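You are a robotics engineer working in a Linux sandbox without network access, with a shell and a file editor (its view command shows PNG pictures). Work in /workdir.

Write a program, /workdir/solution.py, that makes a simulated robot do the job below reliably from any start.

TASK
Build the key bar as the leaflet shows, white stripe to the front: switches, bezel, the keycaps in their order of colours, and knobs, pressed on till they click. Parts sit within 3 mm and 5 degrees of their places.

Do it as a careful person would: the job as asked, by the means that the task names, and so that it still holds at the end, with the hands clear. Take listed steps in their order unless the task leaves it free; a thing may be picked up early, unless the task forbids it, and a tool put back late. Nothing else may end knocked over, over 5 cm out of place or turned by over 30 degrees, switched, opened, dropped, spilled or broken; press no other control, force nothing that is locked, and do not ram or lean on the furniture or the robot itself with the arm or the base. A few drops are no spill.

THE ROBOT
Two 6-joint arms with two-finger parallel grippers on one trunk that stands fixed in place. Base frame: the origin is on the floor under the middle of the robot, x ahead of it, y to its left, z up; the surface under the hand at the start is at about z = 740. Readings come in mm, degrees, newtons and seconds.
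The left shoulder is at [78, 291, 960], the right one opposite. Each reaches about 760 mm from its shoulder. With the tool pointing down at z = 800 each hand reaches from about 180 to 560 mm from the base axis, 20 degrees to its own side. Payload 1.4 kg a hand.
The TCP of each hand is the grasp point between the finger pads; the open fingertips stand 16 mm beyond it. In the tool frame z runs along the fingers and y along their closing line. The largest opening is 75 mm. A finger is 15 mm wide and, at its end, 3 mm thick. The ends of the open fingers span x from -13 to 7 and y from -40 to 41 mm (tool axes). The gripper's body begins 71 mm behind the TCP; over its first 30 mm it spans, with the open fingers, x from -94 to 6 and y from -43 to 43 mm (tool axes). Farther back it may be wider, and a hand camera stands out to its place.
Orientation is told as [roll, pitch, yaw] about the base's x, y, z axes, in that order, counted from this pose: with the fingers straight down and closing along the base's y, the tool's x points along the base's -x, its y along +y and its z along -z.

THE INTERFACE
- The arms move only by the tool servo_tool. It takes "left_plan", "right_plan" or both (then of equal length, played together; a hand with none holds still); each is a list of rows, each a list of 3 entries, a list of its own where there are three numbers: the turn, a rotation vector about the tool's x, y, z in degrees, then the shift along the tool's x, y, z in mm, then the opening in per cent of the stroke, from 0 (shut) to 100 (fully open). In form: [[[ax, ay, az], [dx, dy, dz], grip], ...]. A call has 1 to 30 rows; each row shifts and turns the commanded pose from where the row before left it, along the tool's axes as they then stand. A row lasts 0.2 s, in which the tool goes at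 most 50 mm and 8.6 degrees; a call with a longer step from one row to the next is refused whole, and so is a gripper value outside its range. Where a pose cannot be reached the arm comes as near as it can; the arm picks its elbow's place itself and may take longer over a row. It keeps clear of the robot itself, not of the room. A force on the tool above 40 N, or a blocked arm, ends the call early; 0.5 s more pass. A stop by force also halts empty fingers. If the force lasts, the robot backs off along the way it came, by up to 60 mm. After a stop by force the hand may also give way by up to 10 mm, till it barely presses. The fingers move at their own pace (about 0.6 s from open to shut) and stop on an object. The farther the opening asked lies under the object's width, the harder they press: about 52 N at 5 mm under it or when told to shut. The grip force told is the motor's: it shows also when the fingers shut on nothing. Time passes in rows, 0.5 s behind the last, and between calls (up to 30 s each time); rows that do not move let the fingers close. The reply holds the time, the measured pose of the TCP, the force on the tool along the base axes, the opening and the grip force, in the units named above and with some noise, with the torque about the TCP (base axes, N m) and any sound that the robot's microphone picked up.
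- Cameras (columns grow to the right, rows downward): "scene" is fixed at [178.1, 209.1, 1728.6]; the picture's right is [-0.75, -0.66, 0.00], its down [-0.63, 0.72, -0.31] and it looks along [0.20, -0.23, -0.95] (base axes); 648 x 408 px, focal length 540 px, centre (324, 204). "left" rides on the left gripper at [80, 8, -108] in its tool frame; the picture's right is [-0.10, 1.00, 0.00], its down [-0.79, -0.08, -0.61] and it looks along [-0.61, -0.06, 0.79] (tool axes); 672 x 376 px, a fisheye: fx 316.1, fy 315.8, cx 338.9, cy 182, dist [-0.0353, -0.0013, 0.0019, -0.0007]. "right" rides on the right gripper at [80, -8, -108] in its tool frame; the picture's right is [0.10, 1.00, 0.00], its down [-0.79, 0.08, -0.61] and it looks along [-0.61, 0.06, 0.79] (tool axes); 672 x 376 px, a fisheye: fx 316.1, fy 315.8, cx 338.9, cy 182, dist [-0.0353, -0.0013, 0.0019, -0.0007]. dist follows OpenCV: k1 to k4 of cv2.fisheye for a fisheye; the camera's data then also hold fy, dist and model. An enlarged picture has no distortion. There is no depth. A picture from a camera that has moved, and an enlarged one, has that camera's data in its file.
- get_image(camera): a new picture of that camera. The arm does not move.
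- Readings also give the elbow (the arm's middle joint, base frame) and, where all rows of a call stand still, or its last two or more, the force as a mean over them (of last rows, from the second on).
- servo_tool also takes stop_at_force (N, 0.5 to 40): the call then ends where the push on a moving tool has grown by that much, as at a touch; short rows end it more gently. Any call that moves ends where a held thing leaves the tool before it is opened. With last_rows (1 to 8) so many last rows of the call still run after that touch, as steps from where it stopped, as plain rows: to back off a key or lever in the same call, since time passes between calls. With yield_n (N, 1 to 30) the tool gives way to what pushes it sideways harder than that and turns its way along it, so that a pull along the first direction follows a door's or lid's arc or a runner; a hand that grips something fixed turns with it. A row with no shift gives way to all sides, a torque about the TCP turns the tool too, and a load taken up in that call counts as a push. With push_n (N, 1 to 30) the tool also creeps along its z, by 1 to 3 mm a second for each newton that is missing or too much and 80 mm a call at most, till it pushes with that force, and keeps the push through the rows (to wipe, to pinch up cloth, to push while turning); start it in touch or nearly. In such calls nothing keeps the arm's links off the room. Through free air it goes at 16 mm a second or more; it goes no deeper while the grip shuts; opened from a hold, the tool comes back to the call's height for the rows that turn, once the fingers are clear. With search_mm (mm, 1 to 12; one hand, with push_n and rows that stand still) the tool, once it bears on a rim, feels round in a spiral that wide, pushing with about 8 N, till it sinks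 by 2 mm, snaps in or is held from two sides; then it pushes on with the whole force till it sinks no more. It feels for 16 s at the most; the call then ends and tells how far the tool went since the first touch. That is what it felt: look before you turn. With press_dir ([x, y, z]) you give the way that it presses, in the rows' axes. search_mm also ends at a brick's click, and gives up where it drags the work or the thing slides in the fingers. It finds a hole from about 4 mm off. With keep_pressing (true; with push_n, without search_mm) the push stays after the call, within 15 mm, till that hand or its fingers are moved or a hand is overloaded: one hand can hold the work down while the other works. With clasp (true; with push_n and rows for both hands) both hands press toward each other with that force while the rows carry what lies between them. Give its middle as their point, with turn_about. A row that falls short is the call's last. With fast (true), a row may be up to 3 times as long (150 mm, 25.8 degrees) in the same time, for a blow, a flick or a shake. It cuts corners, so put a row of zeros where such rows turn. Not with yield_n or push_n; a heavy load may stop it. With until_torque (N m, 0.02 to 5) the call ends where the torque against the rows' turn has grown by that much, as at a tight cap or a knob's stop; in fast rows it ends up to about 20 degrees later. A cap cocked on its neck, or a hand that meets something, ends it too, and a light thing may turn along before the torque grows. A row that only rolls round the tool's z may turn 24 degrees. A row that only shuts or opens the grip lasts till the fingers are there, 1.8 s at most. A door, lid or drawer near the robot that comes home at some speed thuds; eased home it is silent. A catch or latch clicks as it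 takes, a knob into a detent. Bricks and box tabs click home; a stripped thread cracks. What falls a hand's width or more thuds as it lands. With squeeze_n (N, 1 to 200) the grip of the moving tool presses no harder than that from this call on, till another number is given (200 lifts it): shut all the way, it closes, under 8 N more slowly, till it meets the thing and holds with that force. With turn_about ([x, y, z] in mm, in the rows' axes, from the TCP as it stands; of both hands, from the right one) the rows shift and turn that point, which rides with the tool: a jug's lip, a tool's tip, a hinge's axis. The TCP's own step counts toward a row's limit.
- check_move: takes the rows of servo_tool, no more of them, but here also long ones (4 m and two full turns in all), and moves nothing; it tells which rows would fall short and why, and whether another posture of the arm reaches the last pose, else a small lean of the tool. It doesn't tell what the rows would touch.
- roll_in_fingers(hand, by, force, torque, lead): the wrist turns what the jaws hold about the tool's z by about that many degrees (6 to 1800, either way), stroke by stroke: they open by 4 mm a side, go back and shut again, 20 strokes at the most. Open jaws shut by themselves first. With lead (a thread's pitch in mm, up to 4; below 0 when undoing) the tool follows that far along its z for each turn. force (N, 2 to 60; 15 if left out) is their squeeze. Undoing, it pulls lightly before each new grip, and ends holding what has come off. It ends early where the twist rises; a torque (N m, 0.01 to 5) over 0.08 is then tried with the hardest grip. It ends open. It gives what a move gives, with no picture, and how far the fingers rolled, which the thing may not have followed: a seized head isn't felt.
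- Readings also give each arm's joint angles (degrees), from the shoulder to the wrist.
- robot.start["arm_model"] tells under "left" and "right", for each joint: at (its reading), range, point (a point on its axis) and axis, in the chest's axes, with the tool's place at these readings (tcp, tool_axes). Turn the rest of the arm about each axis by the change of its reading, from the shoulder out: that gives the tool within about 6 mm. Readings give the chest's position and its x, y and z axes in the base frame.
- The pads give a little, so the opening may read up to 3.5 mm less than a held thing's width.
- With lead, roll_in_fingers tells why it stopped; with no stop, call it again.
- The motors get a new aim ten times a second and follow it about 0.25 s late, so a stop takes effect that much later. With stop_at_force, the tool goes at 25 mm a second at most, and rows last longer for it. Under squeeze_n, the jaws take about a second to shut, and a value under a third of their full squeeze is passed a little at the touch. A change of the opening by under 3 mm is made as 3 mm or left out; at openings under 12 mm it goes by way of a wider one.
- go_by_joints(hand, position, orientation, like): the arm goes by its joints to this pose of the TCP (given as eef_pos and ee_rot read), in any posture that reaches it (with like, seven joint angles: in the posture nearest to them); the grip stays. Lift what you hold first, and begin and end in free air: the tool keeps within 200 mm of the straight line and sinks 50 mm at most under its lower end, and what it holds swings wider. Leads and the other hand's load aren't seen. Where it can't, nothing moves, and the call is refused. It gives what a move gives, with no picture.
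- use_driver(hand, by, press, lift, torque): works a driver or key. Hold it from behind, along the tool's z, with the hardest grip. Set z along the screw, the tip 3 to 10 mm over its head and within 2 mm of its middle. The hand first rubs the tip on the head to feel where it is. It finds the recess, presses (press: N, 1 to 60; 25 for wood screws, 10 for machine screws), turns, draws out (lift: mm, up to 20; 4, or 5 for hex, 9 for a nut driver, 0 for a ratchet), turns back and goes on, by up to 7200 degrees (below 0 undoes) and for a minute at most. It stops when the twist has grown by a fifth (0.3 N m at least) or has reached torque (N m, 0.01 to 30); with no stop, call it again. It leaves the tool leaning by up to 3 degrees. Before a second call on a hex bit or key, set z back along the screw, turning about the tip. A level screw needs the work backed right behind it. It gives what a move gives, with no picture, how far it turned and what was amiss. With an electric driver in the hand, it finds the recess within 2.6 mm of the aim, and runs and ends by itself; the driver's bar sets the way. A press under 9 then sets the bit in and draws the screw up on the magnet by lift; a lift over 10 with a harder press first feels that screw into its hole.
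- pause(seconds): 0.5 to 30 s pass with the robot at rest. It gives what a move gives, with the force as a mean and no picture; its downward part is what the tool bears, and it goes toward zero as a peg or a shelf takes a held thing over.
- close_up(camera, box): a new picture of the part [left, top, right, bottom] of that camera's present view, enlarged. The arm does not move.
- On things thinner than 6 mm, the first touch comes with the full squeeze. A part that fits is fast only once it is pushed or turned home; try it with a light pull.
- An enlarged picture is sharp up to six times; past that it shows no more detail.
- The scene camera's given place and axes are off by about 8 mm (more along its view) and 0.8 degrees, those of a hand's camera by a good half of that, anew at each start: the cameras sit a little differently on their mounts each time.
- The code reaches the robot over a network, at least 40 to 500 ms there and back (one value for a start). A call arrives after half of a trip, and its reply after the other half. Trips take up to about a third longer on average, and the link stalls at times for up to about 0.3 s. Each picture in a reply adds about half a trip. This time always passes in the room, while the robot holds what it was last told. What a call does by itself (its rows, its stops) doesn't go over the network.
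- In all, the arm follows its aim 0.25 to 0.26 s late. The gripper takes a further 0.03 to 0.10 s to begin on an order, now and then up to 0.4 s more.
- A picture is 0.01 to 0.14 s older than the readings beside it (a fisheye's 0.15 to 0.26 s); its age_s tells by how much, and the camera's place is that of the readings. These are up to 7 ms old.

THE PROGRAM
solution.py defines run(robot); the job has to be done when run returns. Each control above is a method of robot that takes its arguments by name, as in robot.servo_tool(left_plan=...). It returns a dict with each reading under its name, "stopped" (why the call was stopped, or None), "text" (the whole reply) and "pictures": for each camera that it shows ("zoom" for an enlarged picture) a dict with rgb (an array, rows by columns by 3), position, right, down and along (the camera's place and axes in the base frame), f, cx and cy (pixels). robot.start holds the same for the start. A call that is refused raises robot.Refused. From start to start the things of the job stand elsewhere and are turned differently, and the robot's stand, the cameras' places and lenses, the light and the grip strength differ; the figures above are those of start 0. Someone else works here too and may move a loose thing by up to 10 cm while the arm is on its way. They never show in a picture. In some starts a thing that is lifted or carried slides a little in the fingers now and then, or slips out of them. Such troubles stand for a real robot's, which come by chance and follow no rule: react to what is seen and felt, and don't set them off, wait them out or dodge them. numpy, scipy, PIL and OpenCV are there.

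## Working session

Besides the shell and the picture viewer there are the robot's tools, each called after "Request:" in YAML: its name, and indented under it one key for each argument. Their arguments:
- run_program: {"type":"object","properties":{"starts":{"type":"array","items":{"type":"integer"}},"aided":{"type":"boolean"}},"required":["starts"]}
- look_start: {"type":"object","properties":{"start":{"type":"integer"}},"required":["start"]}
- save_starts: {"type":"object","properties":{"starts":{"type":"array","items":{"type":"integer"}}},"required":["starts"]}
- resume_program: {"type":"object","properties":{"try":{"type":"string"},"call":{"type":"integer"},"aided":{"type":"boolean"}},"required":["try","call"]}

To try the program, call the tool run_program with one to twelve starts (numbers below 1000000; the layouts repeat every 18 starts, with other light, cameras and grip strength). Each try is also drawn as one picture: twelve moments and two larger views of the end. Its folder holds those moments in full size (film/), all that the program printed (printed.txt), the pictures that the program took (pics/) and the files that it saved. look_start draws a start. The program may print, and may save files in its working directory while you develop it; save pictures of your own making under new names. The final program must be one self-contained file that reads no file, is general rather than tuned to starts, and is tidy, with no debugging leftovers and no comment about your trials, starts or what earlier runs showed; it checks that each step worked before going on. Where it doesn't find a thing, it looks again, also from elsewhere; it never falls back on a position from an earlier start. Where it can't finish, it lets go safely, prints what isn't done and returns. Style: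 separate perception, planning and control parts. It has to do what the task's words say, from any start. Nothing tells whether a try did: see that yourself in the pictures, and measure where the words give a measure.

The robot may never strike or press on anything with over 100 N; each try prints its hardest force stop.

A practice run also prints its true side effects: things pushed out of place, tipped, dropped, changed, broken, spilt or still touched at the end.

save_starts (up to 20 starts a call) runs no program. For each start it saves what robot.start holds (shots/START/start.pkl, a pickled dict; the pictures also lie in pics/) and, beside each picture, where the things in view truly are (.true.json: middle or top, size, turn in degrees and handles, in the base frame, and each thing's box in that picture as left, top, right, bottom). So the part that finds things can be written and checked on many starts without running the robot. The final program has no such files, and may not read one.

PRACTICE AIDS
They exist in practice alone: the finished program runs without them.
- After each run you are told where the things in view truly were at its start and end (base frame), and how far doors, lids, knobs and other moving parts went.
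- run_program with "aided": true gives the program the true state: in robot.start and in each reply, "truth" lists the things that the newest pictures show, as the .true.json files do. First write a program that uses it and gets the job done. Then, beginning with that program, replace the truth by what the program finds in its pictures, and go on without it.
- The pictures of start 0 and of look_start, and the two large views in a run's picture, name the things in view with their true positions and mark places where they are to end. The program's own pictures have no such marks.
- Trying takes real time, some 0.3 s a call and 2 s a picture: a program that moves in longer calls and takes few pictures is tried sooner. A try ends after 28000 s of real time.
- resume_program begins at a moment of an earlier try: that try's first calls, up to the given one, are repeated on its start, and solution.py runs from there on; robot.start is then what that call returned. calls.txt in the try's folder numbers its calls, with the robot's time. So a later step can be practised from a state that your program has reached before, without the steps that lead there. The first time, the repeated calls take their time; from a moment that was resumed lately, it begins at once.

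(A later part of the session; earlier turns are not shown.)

```bash
cd /workdir && cat src/i_job.py
```

```text
# ======================================================================================
# Control: looking over the table
# ======================================================================================

class Crew:
    """Both hands; one works while the other keeps out of the way."""

    # Stations: distance from the arm's base, swing inward, height, tilt outward, roll.
    PARK = (240, -15, 960, 0, 0)
    ROUNDS = ([(260, 15, 1000, 0, 0), (300, 38, 1000, 0, 30), (400, 32, 920, 10, -30),
               (380, 26, 1000, 10, 0), (460, 14, 1000, 20, 0), (300, 2, 1000, 0, 30)],
              [(380, 50, 1000, 10, 30), (460, 22, 1000, 20, 30), (520, 2, 930, 28, 0),
               (380, -4, 1000, 10, 30), (220, -10, 1000, 0, 30)])

    def __init__(self, link):
        self.hands = [Hand(link, side) for side in ("left", "right")]
        self.afield, self.aligned, self.calibrated, self.surveys = set(self.hands), set(), False, 0
        self.random = np.random.default_rng(0)

    def park(self, but=None):
        for hand in self.hands:
            if hand in self.afield and hand is not but:
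                hand.travel(hand.arm.station(*self.PARK))
                self.afield.remove(hand)

    def take(self, hand):
        self.park(but=hand)
        self.afield.add(hand)
        return hand

    def align_cameras(self):
        for hand in self.hands:
            for station in [None] + self.ROUNDS[0]:
                if station and hand not in self.aligned:
                    self.take(hand).opening = hand.STROKE
                    hand.travel(hand.arm.station(*station))
                if hand not in self.aligned and hand.align_camera():
                    self.aligned.add(hand)

    def worth_a_look(self, hand, patch, wanted, views):
        """Whether the patch could be a wanted thing that has not been sighted often enough."""
        kind = patch.kinds[0]
        sighted = [sighting for view in views if view.hand is hand or self.calibrated for sighting in view.sightings
                   if sighting.thing.kind in patch.kinds and sighting.fit.support > 0.7
                   and norm(sighting.thing.middle[:2] - patch.pose[:2, 3]) < 20]
        if kind is CASE:
            return len(sighted) < (3 if self.calibrated else 5) or sum(abs(found.stripe) for found in sighted) < 1.8
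        return len(sighted) < (2 if self.calibrated or kind is SWITCH else 3) and bool(set(patch.kinds) & set(wanted))

    def observe(self, hand, fitted, views, thorough):
        """Takes a whole view, and recognises its patches in enlarged ones."""
        view = View(hand, hand.read_joints, hand.look(), gripper_shape(hand.width))
        shot("view", view.picture, (), (), True, tool=hand.pose, width=hand.width)  #DEV
        wanted, zooms = [CASE] + [seat.kind for seat in SEATS if seat not in fitted], []
        for patch in TopView(view.picture, hand.blockers).candidates(BEZEL not in wanted, thorough):
            if not self.worth_a_look(hand, patch, wanted, views):
                continue
            outline, long = carry(patch.pose, rectangle(*patch.size + 20, 0)), patch.kinds[0].long
            zoom = next((zoom for zoom in zooms if zoom.contains(zoom.project(outline)).all()), None)
            if zoom is None:
                zoom = hand.look(patch.pose[:3, 3], patch.size[0] + 60 if long else 130)
                zooms += [] if long else [zoom]
            found = recognise(zoom, patch, bar_shape(fitted), hand.blockers, self.calibrated)
            if found:
                thing, fit = found
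                stripe = stripe_evidence(zoom, fit.pose, hand.blockers) if thing.kind is CASE else 0.0
                view.sightings.append(Sighting(thing, fit, inverse(hand.pose) @ fit.pose, stripe, view.picture))
        return view

    def read_stripe(self, bar, evidence):
        """Looks at the case from the side till it is clear where its stripe is, and turns its pose to agree."""
        for hand, station in side_views(self.hands, bar.pose)[self.surveys:50:12]:
            if abs(evidence) < 0.7:
                self.take(hand).opening = 0
                hand.travel(station)
                picture = hand.look(bar.middle, 260)
                fit = find_again(picture, bar, hand.blockers, 14)
                shot("side", picture, [(bar.shape, fit.pose)], hand.blockers)  #DEV
                evidence += convincing(fit, CASE) * stripe_evidence(picture, fit.pose, hand.blockers)
        if abs(evidence) < 0.7:
            raise Setback("the case's stripe was not seen")
        bar.pose = bar.pose @ turn(z=180 * (evidence < 0))

    def survey(self, fitted):
        """Looks from station after station till the case and all loose parts are found.
        Each later survey looks from somewhat elsewhere."""
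        self.align_cameras()
        self.surveys += 1
        views, wanted = [], [seat.kind for seat in SEATS if seat not in fitted]
        for stations in self.ROUNDS:
            for hand in sorted(self.hands, key=lambda hand: hand not in self.afield):
                self.take(hand).opening = 0
                for station in stations:
                    elsewhere = self.random.uniform(-1, 0.5, 5) * (30, 8, 20, 0, 15) * (self.surveys > 1)
                    hand.travel(hand.arm.station(*station + elsewhere))
                    views.append(self.observe(hand, fitted, views, stations is self.ROUNDS[-1]))
            if not self.calibrated:
                Calibration(self.hands, views).apply()
                self.calibrated = True
            scene = Scene(views, fitted)
            log_scene(scene); save_scene(scene, self.hands)  #DEV
            found = [thing.kind for thing in scene.loose]
            if scene.bar and all(found.count(kind) >= wanted.count(kind) for kind in wanted):
                break
        if scene.bar is None:
            raise Setback("the case was not found")
        if scene.stripe < 0.7:
            self.read_stripe(scene.bar, scene.stripe)
        return scene


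# ======================================================================================
# Control: handling one thing
# ======================================================================================

def locate(hand, scene, thing, point, radius, others=()):
    """Measures a thing that should lie within that radius of where it was last seen, and gives the picture.
    If it is not found, the arm comes to rest and looks again, a little wider."""
    near = [other for other in scene.things if other is not thing and norm(other.middle - point) < 160]
    for _ in range(2):
        picture = hand.look(point, 230 if thing.kind.long else 56 + 2 * radius)
        blockers = hand.blockers + list(others) + [(other.shape, other.pose) for other in near]
        fit = find_again(picture, thing, blockers, radius)
        log("   located", thing.kind.name, outer_step(thing.pose, fit.pose), round(fit.support, 2), round(fit.length))  #DEV
        shot("locate", picture, [(thing.shape, fit.pose)], blockers, fit.support < 0.7, guess=thing.pose, kind=thing.kind.name)  #DEV
        if convincing(fit, thing.kind):
            thing.pose = believed(thing, fit.pose, picture.eye, point)
            return picture
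        hand.link.call("pause", seconds=0.5)
        radius += 6
    raise Setback(f"the {thing.kind.name} is not where it was")


class Handling:
    """One thing in one hand, from taking it to letting it go; `held` is its pose in the tool's frame."""

    SQUEEZE = 46
    PUSHES = (8, 14, 20, 26, 31, 35)
    LANDINGS = 12

    def __init__(self, scene, thing, grip):
        self.scene, self.thing, self.grip = scene, thing, grip
        self.hand, self.kind = grip.hand, thing.kind
        self.held = self.expected = None
        self.farther, self.last_gap, self.snaps = 0.0, np.inf, grip.hand.link.snaps

    @property
    def snapped(self):
        return self.hand.link.snaps > self.snaps

    @property
    def holding(self):
        return self.held is not None and self.hand.width > 1.5 and not self.snapped

    @property
    def pose(self):
        return self.hand.pose @ self.held

    @property
    def ray(self):
        """The line of sight to the held thing, in the tool's frame."""
        return unit(self.held[:3, 3] - self.hand.mount[:3, 3])

    @property
    def overhang(self):
        """How far the fingertips reach below the held thing."""
        lowest = carry(self.hand.pose, gripper_points(self.hand.width))[:, 2].min()
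        return max(carry(self.pose, self.thing.shape.corners)[:, 2].min() - lowest, 0.0)

    def locate(self, radius):
        """Measures the loose thing round the place of the grip."""
        thing = self.thing
        return locate(self.hand, self.scene, thing, thing.middle + thing.frame[:3, 0] * self.grip.hold.x, radius)

    def reach(self):
        """Brings the open fingers round the thing, guided by sight."""
        hand, thing, grip = self.hand, self.thing, self.grip
        hand.opening, planned = grip.opening, thing.frame @ grip.pose
        hand.travel(shift(z=max(32, 0.9 * grip.tilt)) @ planned)
        eye = self.locate(14).eye
        if abs(outer_step(planned, thing.frame @ grip.pose)[5]) > 15 or hand.arm.room(thing.frame @ grip.pose) < -8:
            thing.pose = thing.resting_pose(eye)
            raise Replan(f"the {self.kind.name} cannot be taken as planned")
        for slack in np.linspace(1, 2, 8):
            hand.lower(shift(z=-0.6 * grip.hold.leeway) @ thing.frame @ grip.pose, False)
            self.locate(3)
            miss = outer_step(thing.frame @ grip.pose, hand.pose)
            log("   pick miss", miss)  #DEV
            if grip.tolerates(miss, unit(hand.pose[:2, 1]), slack):
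                return
        raise Setback(f"the fingers did not come round the {self.kind.name}")

    def lift(self):
        """Shuts the fingers, which squares the thing up between them, and lifts it."""
        hand, thing = self.hand, self.thing
        hand.set_opening(0, squeeze_n=self.SQUEEZE)
        if abs(hand.width + 1.1 - self.grip.hold.width) > 2.3:
            raise Replan(f"the fingers shut at {hand.width:.1f} mm, not on the {self.kind.name}")
        x, _, z, _, lean, _ = own_step(hand.pose, thing.frame @ self.grip.pose)
        thing.shape = thing.shape if self.kind is CASE else self.kind.shape
        self.expected = make_pose((x, 0, z), (0, lean, 0)) @ inverse(thing.frame @ self.grip.pose) @ thing.pose
        if not thing.upright:
            self.expected = squared(thing.shape, self.expected)
        self.held, hand.cargo = self.expected, carry(self.expected, thing.shape.corners)
        hand.load = 3.3 if self.kind is CASE else 0.0
        hand.hoist(32)
        self.check_hold()

    def check_hold(self, others=()):
        """Measures how the thing sits in the fingers, and gives the picture."""
        hand = self.hand
        if hand.width < self.grip.hold.width - 4:
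            raise Setback(f"the {self.kind.name} has slipped from the fingers")
        picture = hand.look(carry(hand.pose, (0, 0, 16)), 240 if self.kind.long else 70)
        fit, slid = find_in_hand(picture, self.thing.shape, hand.pose, self.expected, hand.blockers + list(others))
        log("   held", own_step(self.expected, inverse(hand.pose) @ fit.pose), round(fit.support, 2), round(fit.length), "SLID" * slid)  #DEV
        shot("held", picture, [(self.thing.shape, fit.pose)], hand.blockers, fit.support < 0.6 or slid, tool=hand.pose, held=self.expected, kind=self.kind.name)  #DEV
        if fit.support < 0.3:
            raise Setback(f"the {self.kind.name} does not sit in the fingers as it should")
        self.held = inverse(hand.pose) @ fit.pose
        if slid:
            self.expected, self.farther = self.held, 0.0
        self.held = shift(*self.ray * self.farther) @ self.held
        return picture

    def let_go(self):
        hand = self.hand
        self.held, hand.cargo, hand.load = None, hand.cargo[:0], 0.0
        hand.set_opening(hand.opening or hand.width + 10)
        hand.rise(36)

    def land(self, goal):
        try:
            self.hand.lower(goal @ inverse(self.held), True, self.held[:3, 3])
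        except Bump:
            self.hand.play([self.hand.joints])

    def set_down(self, goal):
        """Sets the thing down on the table and checks that it lies there."""
        hand, thing = self.hand, self.thing
        hand.travel(shift(z=30) @ goal @ inverse(self.held))
        self.check_hold()
        goal = shift(z=self.overhang) @ goal
        for allowed in (4, 4, 5, 6, 8, 10):
            self.land(goal)
            self.check_hold()
            miss = outer_step(goal, self.pose)
            log("   set down", miss, hand.push)  #DEV
            if norm(miss[:2]) < allowed and miss[2] < 0.6 * allowed + 1.6:
                break
        else:
            self.scene.avoid(carry(goal, thing.shape.corners))
            raise Setback(f"the {self.kind.name} did not come down on the table")
        if hand.push < 3:
            hand.press([3 + hand.load], self.held[:3, 3])
        log("   touch down", outer_step(goal, self.pose), hand.push)  #DEV
        thing.pose, thing.support = self.pose, TABLE
        if tilt_of(goal) < 30:
            thing.pose = shift(*thing.middle[:2], TABLE) @ turn(z=heading(thing.frame)) @ lying(thing.shape)
        self.let_go()
        eye = self.locate(14).eye
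        thing.pose = thing.resting_pose(eye)

    def sight(self, place):
        """Measures the held part and the bar in one picture, and gives the miss."""
        bar = self.scene.bar
        picture = self.check_hold([(bar.shape, bar.pose)])
        fit = follow_bar(picture, bar.shape, bar.pose, self.hand.blockers + [(self.thing.shape, self.pose)])
        if fit.support > 0.5:
            bar.pose = fit.pose
        log("   bar", round(fit.support, 2), round(fit.length), "SIGHT", outer_step(place, inverse(bar.pose) @ self.pose), "F", self.hand.push)  #DEV
        shot("sight", picture, [(self.thing.shape, self.pose), (bar.shape, fit.pose)], self.hand.blockers)  #DEV
        return miss_of(self.kind, place, inverse(bar.pose) @ self.pose)

    def feel_distance(self, place, height):
        """A picture hardly tells how far away a small part is; a part that rests at its perch does.
        A height well above the perch is taken for it only if it comes twice running."""
        gap = height - self.kind.perch
        again, self.last_gap = abs(gap - self.last_gap) < 0.8, gap
        if not self.kind.long and -1 < gap < (5 if again else 2.5):
            step = np.clip(self.farther - 0.7 * gap / (self.hand.pose[:3, :3] @ self.ray)[2], -3, 6) - self.farther
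            self.held, self.farther = shift(*self.ray * step) @ self.held, self.farther + step
            log("   farther", round(self.farther, 2))  #DEV
        return miss_of(self.kind, place, inverse(self.scene.bar.pose) @ self.pose)

    def is_in(self, miss, doubt):
        return miss.aside < 2.2 and miss.across < self.kind.snug + doubt and miss.height < self.kind.entry

    def try_at(self, place, aim, doubt):
        """Lands the part that far beside its place and presses it if it is in; tells whether it may be let go.
        One that rests on the lead-in is first helped down by a light push."""
        hand, kind = self.hand, self.kind
        self.land(self.scene.bar.pose @ shift(*aim, kind.entry - 2) @ place)
        if not self.snapped:
            miss = self.sight(place)
            if miss.aside < 1.8 and miss.height < kind.perch - 0.2 and not self.is_in(miss, doubt):
                hand.press(self.PUSHES[:1], self.held[:3, 3])
                miss = miss if self.snapped else self.sight(place)
        if not self.snapped:
            miss = self.feel_distance(place, miss.height)
            if not self.is_in(miss, doubt):
                return False
            hand.press(self.PUSHES[:1] if kind is BEZEL else self.PUSHES, self.held[:3, 3], miss.height - kind.proud)
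        if self.snapped:
            return True
        miss = self.sight(place)
        return miss.height < kind.proud + 1.2 if kind is BEZEL else self.is_in(miss, 0.0)

    def fit_on(self, place):
        """Lands the part on its place in the bar's frame till it is in, and lets it go."""
        hand, bar, seeker = self.hand, self.scene.bar, Seeker()
        hand.travel(bar.pose @ shift(0, -58 * self.kind.long, 42) @ place @ inverse(self.held))
        locate(hand, self.scene, bar, carry(bar.pose, place[:3, 3]), 10, [(self.thing.shape, self.pose)])
        self.sight(place)
        for landing in range(self.LANDINGS):
            if self.overhang > self.kind.entry - 0.6:
                raise Replan(f"the {self.kind.name} has slid too far up between the fingers")
            if self.try_at(place, seeker.aim, 0.08 * landing):
                return self.let_go()
            seeker.missed_at(outer_step(place, inverse(bar.pose) @ self.pose)[:2])
            log("   aim", seeker.aim)  #DEV
        raise Setback(f"the {self.kind.name} did not go on")


# ======================================================================================
# Control: the job
# ======================================================================================

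class Job:
    """Fills the seats in the leaflet's order; after a setback it looks over the table again.

    `tried` holds, for each seat that a part was brought to, how many snaps had been heard till then.
    """

    SETBACKS_PER_STEP = 8

    def __init__(self, robot):
        self.link = Link(robot)
        self.crew = Crew(self.link)
        self.scene = self.planner = self.handling = None
        self.fitted, self.tried, self.failed_grips, self.in_doubt = [], {}, [], True

    @property
    def remaining(self):
        return [seat for seat in SEATS if seat not in self.fitted]

    def take(self, thing, grip):
        self.crew.take(grip.hand)
        log("TAKE", thing.kind.name, P(thing.pose), grip.hand.side, "x", grip.hold.x, "tilt", grip.tilt, "joints", grip.hand.arm.joints_for(thing.frame @ grip.pose))  #DEV
        self.handling = Handling(self.scene, thing, grip)
        self.failed_grips.append(thing.frame @ grip.pose)
        self.handling.reach()
        self.handling.lift()
        self.failed_grips.pop()
        return self.handling

    def make_room(self, thing):
        """Sets aside a neighbour that keeps the fingers from the thing."""
        other = self.planner.hindrance(thing)
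        if other:
            move = self.planner.move_aside(other, self.scene.bar.pose)
            self.take(other, move.grip).set_down(move.goal)
            raise Replan(f"the {other.kind.name} had to make way for the {thing.kind.name}")

    def fetch(self, thing, place):
        """Takes the thing in a grip that can put it in the place, if need be after setting it down elsewhere."""
        for enough in (Planner.REGRIP, 20, 20, 20, 20, np.inf):
            self.make_room(thing)
            move = self.planner.move_for(thing, place, enough)
            log("PLAN", round(move.cost, 1), "last" if move.last else "stage", P(move.goal))  #DEV
            handling = self.take(thing, move.grip)
            if move.last:
                return handling, move.goal
            handling.set_down(move.goal)
        raise Setback(f"the {thing.kind.name} could not be taken in the right way")

    def arrange_case(self):
        """Lays the case with its stripe to the front where the hands can work on it."""
        bar, spot = self.scene.bar, self.planner.work_spot(self.remaining)
        if spot is None:
            return
        for thing, blocked in self.planner.in_the_way(spot[None]).items():
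            if blocked[0]:
                move = self.planner.move_aside(thing, spot)
                self.take(thing, move.grip).set_down(move.goal)
        handling, goal = self.fetch(bar, spot)
        handling.set_down(goal)
        if not faces_front(bar.pose) or norm(bar.pose[:2, 3] - spot[:2, 3]) > 12:
            raise Setback("the case does not lie as it should")

    def inspect(self, hand, seat):
        """How high over the seat its part lies; None if it is not there."""
        bar = self.scene.bar
        middle = carry(bar.pose @ seat.pose, seat.kind.shape.middle)
        picture = hand.look(middle, 240 if seat.kind.long else 80)
        rest = bar_shape([other for other in self.fitted if other is not seat])
        return height_on_seat(picture, seat, rest, bar.pose, hand.blockers)

    def is_home(self, seat, height):
        """The bezel has to lie flat; any other part has to be there and to have snapped."""
        return height is not None and (height < 3.5 if seat.kind is BEZEL else self.link.snaps > self.tried[seat])

    def hover_over(self, seat):
        """Brings a hand with shut fingers over the seat; gives it, and its pose on top of the part."""
        bar = self.scene.bar
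        place = seat.pose @ shift(68 * (seat.kind is BEZEL))
        hand, stance = self.planner.stance_over(bar.pose @ place, seat.kind.shape.corners[:, 2].max())
        self.crew.take(hand).opening = 0
        hand.travel(shift(z=36) @ bar.pose @ place @ stance)
        locate(hand, self.scene, bar, carry(bar.pose, place[:3, 3]), 10)
        return hand, bar.pose @ place @ stance

    def push_home(self, seat):
        """Presses on a part that lies on the seat with shut fingers; tells whether it is home.
        One that will not go home counts as loose again."""
        hand, tool = self.hover_over(seat)
        height = self.inspect(hand, seat)
        if height is not None and not self.is_home(seat, height):
            with suppress(Bump):
                hand.lower(shift(z=height) @ tool, True)
            if self.link.snaps == self.tried[seat]:
                hand.press(Handling.PUSHES)
            hand.rise(36)
            height = self.inspect(hand, seat)
        if height is not None:
            self.scene.note_seat(seat, None if self.is_home(seat, height) else height)
        return self.is_home(seat, height)

    def install(self, seat):
        """Puts a part on the seat; tells whether it is home."""
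        bar = self.scene.bar
        thing = self.planner.handiest(seat.kind, bar.pose @ seat.pose)
        handling, goal = self.fetch(thing, bar.pose @ seat.pose)
        self.tried[seat] = self.link.snaps
        handling.fit_on(inverse(bar.pose) @ goal)
        self.scene.loose.remove(thing)
        return self.is_home(seat, self.inspect(handling.hand, seat))

    def fill(self, seat):
        log("SEAT", SEATS.index(seat), seat.kind.name, self.link.readings["time_s"])  #DEV
        if not (seat in self.tried and self.push_home(seat) or self.install(seat) or self.push_home(seat)):
            raise Setback(f"the {seat.kind.name} is not on its seat")
        self.fitted.append(seat)
        self.failed_grips.clear()
        self.scene.bar.shape = bar_shape(self.fitted)

    def check_bar(self):
        """Looks at the finished bar once more; a part that is not on its seat is to be fitted again."""
        for seat in SEATS[len(SOCKETS) + 1:]:
            if self.inspect(self.hover_over(seat)[0], seat) is None:
                self.fitted.remove(seat)
                raise Setback(f"the {seat.kind.name} is not on its seat")
        if not faces_front(self.scene.bar.pose):
            raise Setback("the bar has turned")

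    def free_hands(self):
        """Sets down what is held, on a free spot or else right below, and lifts the hand clear."""
        handling, self.handling = self.handling, None
        if handling is None:
            return
        hand, thing = handling.hand, handling.thing
        for _ in range(3):
            with suppress(Setback):
                if handling.holding:
                    hand.rise(30)
                    thing.pose = handling.pose
                    grip = replace(handling.grip, pose=inverse(thing.frame) @ shift(z=handling.overhang + 1) @ hand.pose)
                    handling.set_down(self.planner.move_aside(thing, self.scene.bar.pose, [grip]).goal)
        with suppress(Bump):
            if handling.holding:
                hand.rise(TABLE - 3 - carry(hand.pose, hand.cargo)[:, 2].min(), 5, stop_at_force=8)
        handling.let_go()

    def look_over_table(self):
        """If the case is not found as it was last known, the part last tried may be on it after all."""
        try:
            return self.crew.survey(self.fitted)
        except Setback:
            if len(self.tried) == len(self.fitted):
                raise
            return self.crew.survey(list(self.tried))

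    def work(self):
        if self.in_doubt:
            self.scene = self.look_over_table()
            self.planner = Planner(self.crew.hands, self.scene, self.failed_grips)
        self.arrange_case()
        for seat in self.remaining:
            self.fill(seat)
        self.check_bar()

    def carry_out(self):
        """Works till the bar is built or one step has failed too often; tells whether it is built."""
        setbacks = [0] * (len(SEATS) + 1)
        while max(setbacks) < self.SETBACKS_PER_STEP:
            try:
                self.work()
                return True
            except Exception as trouble:
                print(f"Setback: {trouble}.")
                log("SETBACK", trouble); log_trouble(trouble)  #DEV
                setbacks[len(self.fitted)] += 1
                self.in_doubt = not isinstance(trouble, Replan) or setbacks[len(self.fitted)] % 3 == 0
            with suppress(Exception):
                self.free_hands()
        return False


def run(robot):
    job = Job(robot)
    built = job.carry_out()
    with suppress(Setback):
        job.crew.park()
    if built:
        print("The key bar is built.")
    else:
        print("Not done:", ", ".join(seat.kind.name for seat in job.remaining) or "the last check of the bar")
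```

```bash
cd /workdir && cat lg.sh; ls runs/044_start31 | head -20; grep -h EMPTY runs/044_start*/log.txt | cut -c1-150 | sort | uniq -c | sort -rn | head -30
```

```text
#!/bin/bash
# lg.sh dir [from-pattern] : compact log
f=$1/log.txt
grep -v '^      \|   >\|   seen\|   bottom\|stripe \|^THING\|edge \|^camera\|^calib' $f | sed 's/  */ /g; s/\[ /[/g; s/ tilt 0.0//' | cut -c1-150
001_view.jpg
001_view.pkl
002_seen.jpg
003_seen.jpg
004_seen.jpg
005_seen.jpg
006_seen.jpg
007_seen.jpg
008_seen.jpg
009_seen.jpg
009_seen.pkl
010_seen.jpg
011_seen.jpg
012_seen.jpg
013_view.jpg
013_view.pkl
014_seen.jpg
015_seen.jpg
016_seen.jpg
017_seen.jpg
     38 EMPTY None
      1 EMPTY 9.473202375666029
      1 EMPTY 9.07899414033002
      1 EMPTY 7.813547610740807
      1 EMPTY 5.887091306425441
      1 EMPTY 2.923803821164052
```

```bash
cd /workdir && ./lg.sh runs/044_start31 | awk '/SEAT 5/{f=1} f' | cut -c1-190 | head -150
```

```text
SEAT 5 switch 578.2
PLAN 6.9 stage [357.46 174.15 745.81] yaw -15.0 tilt 12.0
TAKE switch [402.33 215.71 748.86] yaw 155.3 tilt 93.5 right x 0 tilt 40 joints [52.05 73.24 47.34 26.74 66.24 -29.99]
 located switch [-1.84 0.95 -0.46 -2.7 -8.58 -1.34] 0.75 118
 located switch [0.48 -0.37 0.06 -5.89 0.25 -0.64] 0.9 132
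 pick miss [0.95 2.76 8.08 0.93 0.03 0.83]
 located switch [-0.42 1.52 -0.28 0.42 -0.01 -0.44] 0.85 125
 pick miss [0.81 -1.85 3.93 0.28 -0.47 0.83]
 located switch [0.4 -0.3 0.1 1.39 -0.13 -0.35] 0.87 128
 pick miss [-0.41 -2.1 0.65 0.41 0.14 0.48]
 hoist short 8.0
 held [-0.18 0.02 -0.18 -0.43 0.13 0.68] 0.82 73 
 held [-1.27 0.08 1.1 -0.53 11.81 0.42] 0.84 72 SLID
 held [0.04 0.02 0.07 0.06 -0.31 0.11] 0.76 65 
 set down [-1.82 -4.46 3.81 0.56 -0.33 0.08] 0.0
 held [0.04 0.01 0.06 0.11 -0.35 0.09] 0.76 65 
 set down [-1.49 -4.93 3.42 0.23 -0.87 0.24] 2.1
 held [-0.01 -0. 0.11 -0.03 0.01 0.05] 0.71 61 
 set down [-2.39 -5.74 8.53 -0.24 -0.41 0.31] 0.6
 held [-0.05 0.01 0.14 0.05 0.36 -0.01] 0.77 66 
 set down [-4.6 -4.94 23.65 -0.28 -0.01 0.51] -0.5
 held [-0.07 0.01 0.17 0.07 0.39 -0.02] 0.79 67 
 set down [-4.14 -5.48 14.15 -0.82 0.12 0.42] -0.2
 held [-0.05 0. 0.15 0.03 0.33 -0.05] 0.77 65 
 set down [-2.61 -3.06 22.8 0.14 -0.21 0.38] 1.0
SETBACK the switch did not come down on the table
work spot [349.51 8.5 760. ] yaw -89.5 15.4 stay 15.4
SEAT 5 switch 897.2
PLAN 10.8 stage [356.13 194.13 747.54] yaw 45.0 tilt 78.0
TAKE switch [329.82 162.75 749.56] yaw -8.9 tilt 148.3 left x 0 tilt 30 joints [31.08 18.8 146.99 -12.93 100.76 19.77]
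 located switch [-1.2 -1.21 0.99 0.4 -1.22 0.26] 0.68 70
 located switch [-0.26 0.19 0.86 0.1 0.16 0.1 ] 0.68 70
 pick miss [-143.07 135.6 245.73 -1.76 37.09 33.2 ]
 located switch [-0.42 1.19 0.76 -0.42 0.26 -0.05] 0.68 70
 pick miss [-142.74 135. 244.87 -1.84 37.2 33.42]
 located switch [-0.29 0.12 0.58 0.18 0.08 -0.02] 0.69 71
 pick miss [-142.54 134.87 244.29 -1.83 37.2 33.44]
 located switch [0.11 0.62 0.33 -0.37 0.18 -0.09] 0.67 69
 pick miss [-142.45 134.64 243.65 -1.84 37.21 33.63]
 located switch [-0.13 0.06 0.35 0.01 0.03 -0.06] 0.67 69
 pick miss [-142.31 134.58 243.3 -1.82 37.21 33.68]
 located switch [-0.19 -0.02 0.27 0.01 0.11 0.04] 0.67 69
 pick miss [-142.12 135.08 242.82 -1.93 37.21 33.93]
 located switch [-0.27 0.7 0.2 -0.04 0.08 -0.1 ] 0.67 69
 pick miss [-141.85 135.15 243.02 -1.87 37.24 34.23]
 located switch [-0.15 -0.03 0.11 0.09 -0.02 0.01] 0.68 70
 pick miss [-141.8 135.18 242.91 -1.87 37.24 34.22]
SETBACK the fingers did not come round the switch
work spot [348.47 8.45 760. ] yaw -89.5 15.4 stay 15.4
SEAT 5 switch 1160.0
PLAN 12.8 stage [334.13 172.13 747.54] yaw 45.0 tilt 78.0
TAKE switch [330.98 160.25 750.05] yaw -15.4 tilt 158.1 left x 0 tilt 40 joints [33.14 16.77 156.1 -30.02 102.98 16.42]
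 located switch [12.87 -3.79 -2.18 8.38 7.05 1.8 ] 0.91 57
 located switch [1.85 -0.54 -2.41 0.95 0.21 0.73] 0.93 56
 pick miss [-68.62 38.82 42.78 1.62 16.76 9.76]
 located switch [0.61 0.23 -0.38 1.83 -0.68 3.09] 0.89 68
 pick miss [-71.3 43.21 41.54 2.2 17.25 7.31]
 located switch [0.38 0.51 0.1 0.77 -0.21 1.36] 0.87 76
 pick miss [-72.87 44.9 40.34 2.65 17.74 8.91]
 located switch [-0.71 0.45 0.25 0.46 0.12 0.45] 0.87 76
 pick miss [-72.55 43.43 40.53 2.57 17.73 9.42]
 located switch [0.71 0.53 -0.21 -0.01 -0.12 0.31] 0.88 77
 pick miss [-75.94 44.18 40.23 2.71 18.03 9.76]
 located switch [-0.67 -0.01 0.2 0.14 0.43 -0.05] 0.88 77
 pick miss [-73.1 44.54 42.23 2.67 17.73 10.23]
 located switch [1.37 -0.65 -0.16 -0.31 -0.89 -0.14] 0.87 76
 pick miss [-77.35 46.71 38.53 2.96 18.14 10.27]
 located switch [-0.83 0.3 -0.31 0.32 1. 0.03] 0.87 76
 pick miss [-72.33 43.75 41.64 2.52 17.83 10.13]
SETBACK the fingers did not come round the switch
work spot [370. 30. 760.] yaw -90.0 51.5 stay inf
PLAN 4.2 stage [424. 20. 760.] yaw -30.0
TAKE case [346.15 11.29 760. ] yaw 91.9 right x 0 tilt 0 joints [51.44 54.99 77.52 48.64 89.18 -40.46]
 rivals [-0. -0. -0. -0.]
 located case [0. 0. 0. 0. 0. 0.] 0.0 0
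 rivals [-0. -0. -0. -0.]
 located case [0. 0. 0. 0. 0. 0.] 0.0 0
SETBACK the case is not where it was
work spot [350. -10. 760.] yaw -90.0 39.4 stay inf
PLAN 3.2 stage [402. 42. 760.] yaw 60.0
TAKE case [348.59 12.27 760. ] yaw 90.6 left x 0 tilt 0 joints [49.02 51.3 83.31 46.2 89.47 -40.4 ]
 rivals [0.52 0.63 0.76 0.67]
 located case [-2.33 0.61 0.74 -0.11 -0.26 -0.04] 0.77 904
 located case [-1.15 -1.13 0.54 0. -0.12 -0.19] 0.77 915
 pick miss [-216.12 224.74 201.2 27.02 -0.99 115.34]
 located case [-0.66 0.14 0.37 0.13 -0.02 0.06] 0.77 909
 pick miss [-216.46 221.43 200.88 27.26 -0.77 116.23]
 located case [0.09 0.29 0.4 0.09 -0.04 0.23] 0.77 909
 pick miss [-217.05 218.06 200.12 27.39 -0.68 117.2 ]
 located case [-0.17 0.51 0.33 0.09 0.01 0.09] 0.77 916
 pick miss [-217.46 215.26 199.46 27.73 -0.48 118.03]
 located case [0.72 1.66 0.24 0.16 0.07 0.19] 0.78 920
 pick miss [-218.64 212.9 198.82 27.96 -0.22 117.56]
 located case [0.29 0.9 0.27 0.13 0.07 0.1 ] 0.76 895
 pick miss [-218.19 211.78 197.76 28.19 -0.25 117.19]
 located case [-0.15 0.03 0.43 0.04 0.04 -0.13] 0.79 925
 pick miss [-214.68 214.74 195.1 28.27 0.36 115.82]
 located case [0.8 -0.87 0.67 -0.08 -0.04 0.4 ] 0.77 911
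 pick miss [-215.69 218.38 191.08 28.29 0.5 113.98]
SETBACK the fingers did not come round the case
```

```bash
cd /workdir && awk '/SEAT 5/{f=1} f' runs/044_start31/log.txt | grep -v '   seen\|bottom\|stripe \|edge ' | sed 's/  */ /g' | cut -c1-260 | head -130
```

```text
SEAT 5 switch 578.2
PLAN 6.9 stage [357.46 174.15 745.81] yaw -15.0 tilt 12.0
 587.0 l n18 [297.7 362.1 954.7] F [2. 1. 0.] w 23.4 
TAKE switch [402.33 215.71 748.86] yaw 155.3 tilt 93.5 right x 0 tilt 40 joints [ 52.05 73.24 47.34 26.74 66.24 -29.99]
 592.4 r n23 [406.4 219.2 807.3] F [0. 1. 1.] w 27.3 
 located switch [-1.84 0.95 -0.46 -2.7 -8.58 -1.34] 0.75 118
 > 210_locate
 595.6 r n10 [407.2 220.8 777.7] F [2. 2. 0.] w 27.3 
 trim [2.88 0.35 8.4 ] [-1.44 -0.17 -2.5 ]
 located switch [ 0.48 -0.37 0.06 -5.89 0.25 -0.64] 0.9 132
 > 211_locate
 pick miss [0.95 2.76 8.08 0.93 0.03 0.83]
 598.8 r n10 [406.5 217.8 773.2] F [-0. 1. 0.] w 27.3 
 trim [-0.02 -0.44 3.7 ] [-1.43 0.05 -4.35]
 located switch [-0.42 1.52 -0.28 0.42 -0.01 -0.44] 0.85 125
 > 212_locate
 pick miss [ 0.81 -1.85 3.93 0.28 -0.47 0.83]
 602.0 r n10 [405.6 217.3 770. ] F [ 0. -0. 0.] w 27.3 
 trim [-2.01 -1.17 0.8 ] [-0.43 0.63 -4.75]
 located switch [ 0.4 -0.3 0.1 1.39 -0.13 -0.35] 0.87 128
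 > 213_locate
 pick miss [-0.41 -2.1 0.65 0.41 0.14 0.48]
 604.0 r n2 [406.3 217.2 770.2] F [0. 2. 0.] w 14.7 
 605.3 r n3 [404.7 213.6 794. ] F [-0. 0. -1.] w 14.7 
 hoist short 8.0
 held [-0.18 0.02 -0.18 -0.43 0.13 0.68] 0.82 73 
 > 214_held
 612.4 r n30 [348. 166.3 817.8] F [-1. -3. 1.] w 14.7 
 614.2 r n5 [349.2 184.3 795.3] F [-1. -0. 1.] w 14.7 
 held [-1.27 0.08 1.1 -0.53 11.81 0.42] 0.84 72 SLID
 > 215_held
 617.5 r n10 [346.8 182.7 765.4] F [-0. 1. 0.] w 14.7 
 trim [-4.77 -0.78 3.75] [ 2.39 0.39 -1.88]
 held [ 0.04 0.02 0.07 0.06 -0.31 0.11] 0.76 65 
 > 216_held
 set down [-1.82 -4.46 3.81 0.56 -0.33 0.08] 0.0
 620.6 r n9 [347. 182.2 764.9] F [-1. -4. 2.] w 14.7 
 trim [-4.96 -1.36 3.42] [ 4.87 1.07 -3.59]
 held [ 0.04 0.01 0.06 0.11 -0.35 0.09] 0.76 65 
 > 217_held
 set down [-1.49 -4.93 3.42 0.23 -0.87 0.24] 2.1
 623.3 r n9 [346.2 181.3 769.9] F [ 0. -3. 1.] w 14.7 ["right hand out of reach, approached as far as the arm can: row 7 (row 7: the arm would meet the robot's body; short by 3.0 mm and 0.0 degrees)"]
 trim [-6.1 -1.06 8.47] [ 7.37 1.6 -6.09]
 held [-0.01 -0. 0.11 -0.03 0.01 0.05] 0.71 61 
 > 218_held
 set down [-2.39 -5.74 8.53 -0.24 -0.41 0.31] 0.6
 625.8 r n9 [344.2 181.6 785. ] F [-1. -2. -0.] w 14.7 ["right hand out of reach, approached as far as the arm can: row 6 (row 6: the arm would meet the robot's body; short by 7.0 mm and 0.0 degrees)"]
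 trim [-6.63 1.23 23.61] [ 9. 0.99 -8.59]
 held [-0.05 0.01 0.14 0.05 0.36 -0.01] 0.77 66 
 > 219_held
 set down [-4.6 -4.94 23.65 -0.28 -0.01 0.51] -0.5
 629.1 r n10 [344.6 181.6 775.4] F [ 0. 1. -0.] w 14.7 
 trim [-6.84 0.58 14.11] [ 9. 0.69 -9. ]
 held [-0.07 0.01 0.17 0.07 0.39 -0.02] 0.79 67 
 > 220_held
 set down [-4.14 -5.48 14.15 -0.82 0.12 0.42] -0.2
 632.3 r n9 [346.2 183.5 784.2] F [-2. -2. 1.] w 14.7 
 trim [-3.98 0.6 22.83] [ 9. 0.4 -9. ]
 held [-0.05 0. 0.15 0.03 0.33 -0.05] 0.77 65 
 > 221_held
 set down [-2.61 -3.06 22.8 0.14 -0.21 0.38] 1.0
SETBACK the switch did not come down on the table
 634.4 r n4 [347.4 180.8 834.9] F [-0. 0. -1.] w 14.7 
 636.3 r n3 [347.6 177.4 882. ] F [-0. -2. 0.] w 14.7 ["right hand out of reach, approached as far as the arm can: row 2 (row 2: the arm can't take that pose from this posture; short by 15.0 mm and 0.0 degrees)"]
 637.9 r n3 [346. 168.1 916.2] F [-0. -1. -1.] w 14.7 
 645.4 r n30 [343. 174.3 790. ] F [-1. -3. 1.] w 14.7 
 646.4 r n3 [343.1 174.4 790. ] F [-0. -1. 0.] w 14.7 ["right hand out of reach, approached as far as the arm can: row 1 (row 1: the arm would meet the robot's body; short by 5.0 mm and 0.0 degrees)"]
 647.9 r n2 [342.8 170.3 800.9] F [ 0. 0. -1.] w 24.8 
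 649.3 r n3 [345.4 171. 863.3] F [1. 3. 0.] w 24.8 
 650.8 r n30 [368.5 121.7 892.1] F [ 0. 4. -2.] w 0.6 ['right hand out of reach, approached as far as the arm can: row 4 (row 4: joint 4 at its end (1 is at the shoulder); short by 9.0 mm and 3.0 degrees)']
 > 222_view
 > 223_seen
 > 224_seen
 > 225_seen
 654.5 r n30 [327. 30.3 865.2] F [ 0. 2. -1.] w 0.6 ['right hand out of reach, approached as far as the arm can: row 5 (row 5: joint 6 at its end (1 is at the shoulder); short by 10.0 mm and 4.0 degrees)']
 657.4 r n11 [ 405.5 26. 1025.8] F [-1. -2. -1.] w 0.6 
 > 226_view
 > 227_seen
 > 228_seen
 > 229_seen
 > 230_seen
 > 231_seen
 > 232_seen
 > 233_seen
 > 234_seen
 > 235_seen
 664.9 r n26 [352.5 54.5 977.9] F [ 0. 2. -0.] w 0.6 ['right hand out of reach, approached as far as the arm can: row 7 (row 7: joint 6 at its end (1 is at the shoulder); short by 10.0 mm and 7.0 degrees)']
 > 236_view
 > 237_seen
 > 238_seen
 > 239_seen
 > 240_seen
 > 241_seen
 > 242_seen
 > 243_seen
 679.2 r n30 [351. 54.3 976.8] F [1. 2. 0.] w 0.6 ['right hand out of reach, approached as far as the arm can: row 1 (row 1: joint 6 at its end (1 is at the shoulder); short by 11.0 mm and 7.0 degrees)']
 681.8 r n9 [ 397.7 34.4 1059.5] F [ 0. 0. -1.] w 0.6 
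 > 244_view
 > 245_seen
 685.5 r n30 [ 331.1 44.1 1023. ] F [ 1. 3. -0.] w 0.6 ['right hand out of reach, approached as far as the arm can: row 6 (row 6: joint 6 at its end (1 is at the shoulder); short by 5.0 mm and 5.0 degrees)']
 688.0 r n9 [ 357.9 84.6 1078. ] F [-2. -3. -2.] w 0.6 
 > 246_view
 > 247_seen
 > 248_seen
 701.0 r n30 [ 333.9 34.6 1051.2] F [1. 3. 0.] w 0.6 ['right hand out of reach, approached as far as the arm can: row 4 (row 4: joint 6 at its end (1 is at the shoulder); short by 18.0 mm and 8.0 degrees)']
 703.7 r n17 [ 461.4 13.2 1147. ] F [-1. -1. 0.] w 0.6 ["right hand out of reach, approached as far as the arm can: row 10 (row 10: the arm can't take that pose from this posture; short by 18.0 mm and 6.0 degrees)"]
 > 249_view
 > 250_seen
 707.3 r n30 [ 380.9 -31.1 1115.6] F [1. 2. 1.] w 0.6 ['right hand out of reach, approached as far as the arm can: row 6 (row 6: joint 6 at its end (1 is at the shoulder); short by 9.0 mm and 4.0 degrees)']
 709.8 r n14 [ 525.4 -127.2 1204.5] F [-2. -1. -2.] w 0.6 ['right hand out of reach, approached as far as the arm can: row 9 (row 9: joint 4 at its end (1 is at the shoulder); short by 19.0 mm and 6.0 degrees)']
 712.0 l n7 [ 314.4 230.7 1000.1] F [-2. -0. -1.] w 0.0 
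 > 251_view
 > 252_seen
 715.3 l n5 [ 335.4 134. 1002.2] F [-2. 1. -1.] w 0.0 
 > 253_view
 > 254_seen
 > 255_seen
 729.3 l n13 [389.4 117.4 898.1] F [-0. 0. 1.] w 0.0 
 > 256_view
 > 257_seen
 732.5 l n5 [398.2 107.2 982.5] F [-2. 2. -1.] w 0.0 
 > 258_view
 > 259_seen
 736.1 l n7 [506.4 211.1 995. ] F [-2. 1. 0.] w 0.0 
 > 260_view
 739.3 l n8 [ 349. 311.4 1000.8] F [1. 1. 2.] w 0.0 
 > 261_view
THING yellow keycap [452.19 -66.64 740. ] yaw 9.6 tilt 0.0 740.0
THING green keycap [ 457.66 -140.86 740. ] yaw -87.5 tilt 0.0 740.0
THING blue keycap [ 356.59 -164.16 740. ] yaw -59.9 tilt 0.0 740.0
```

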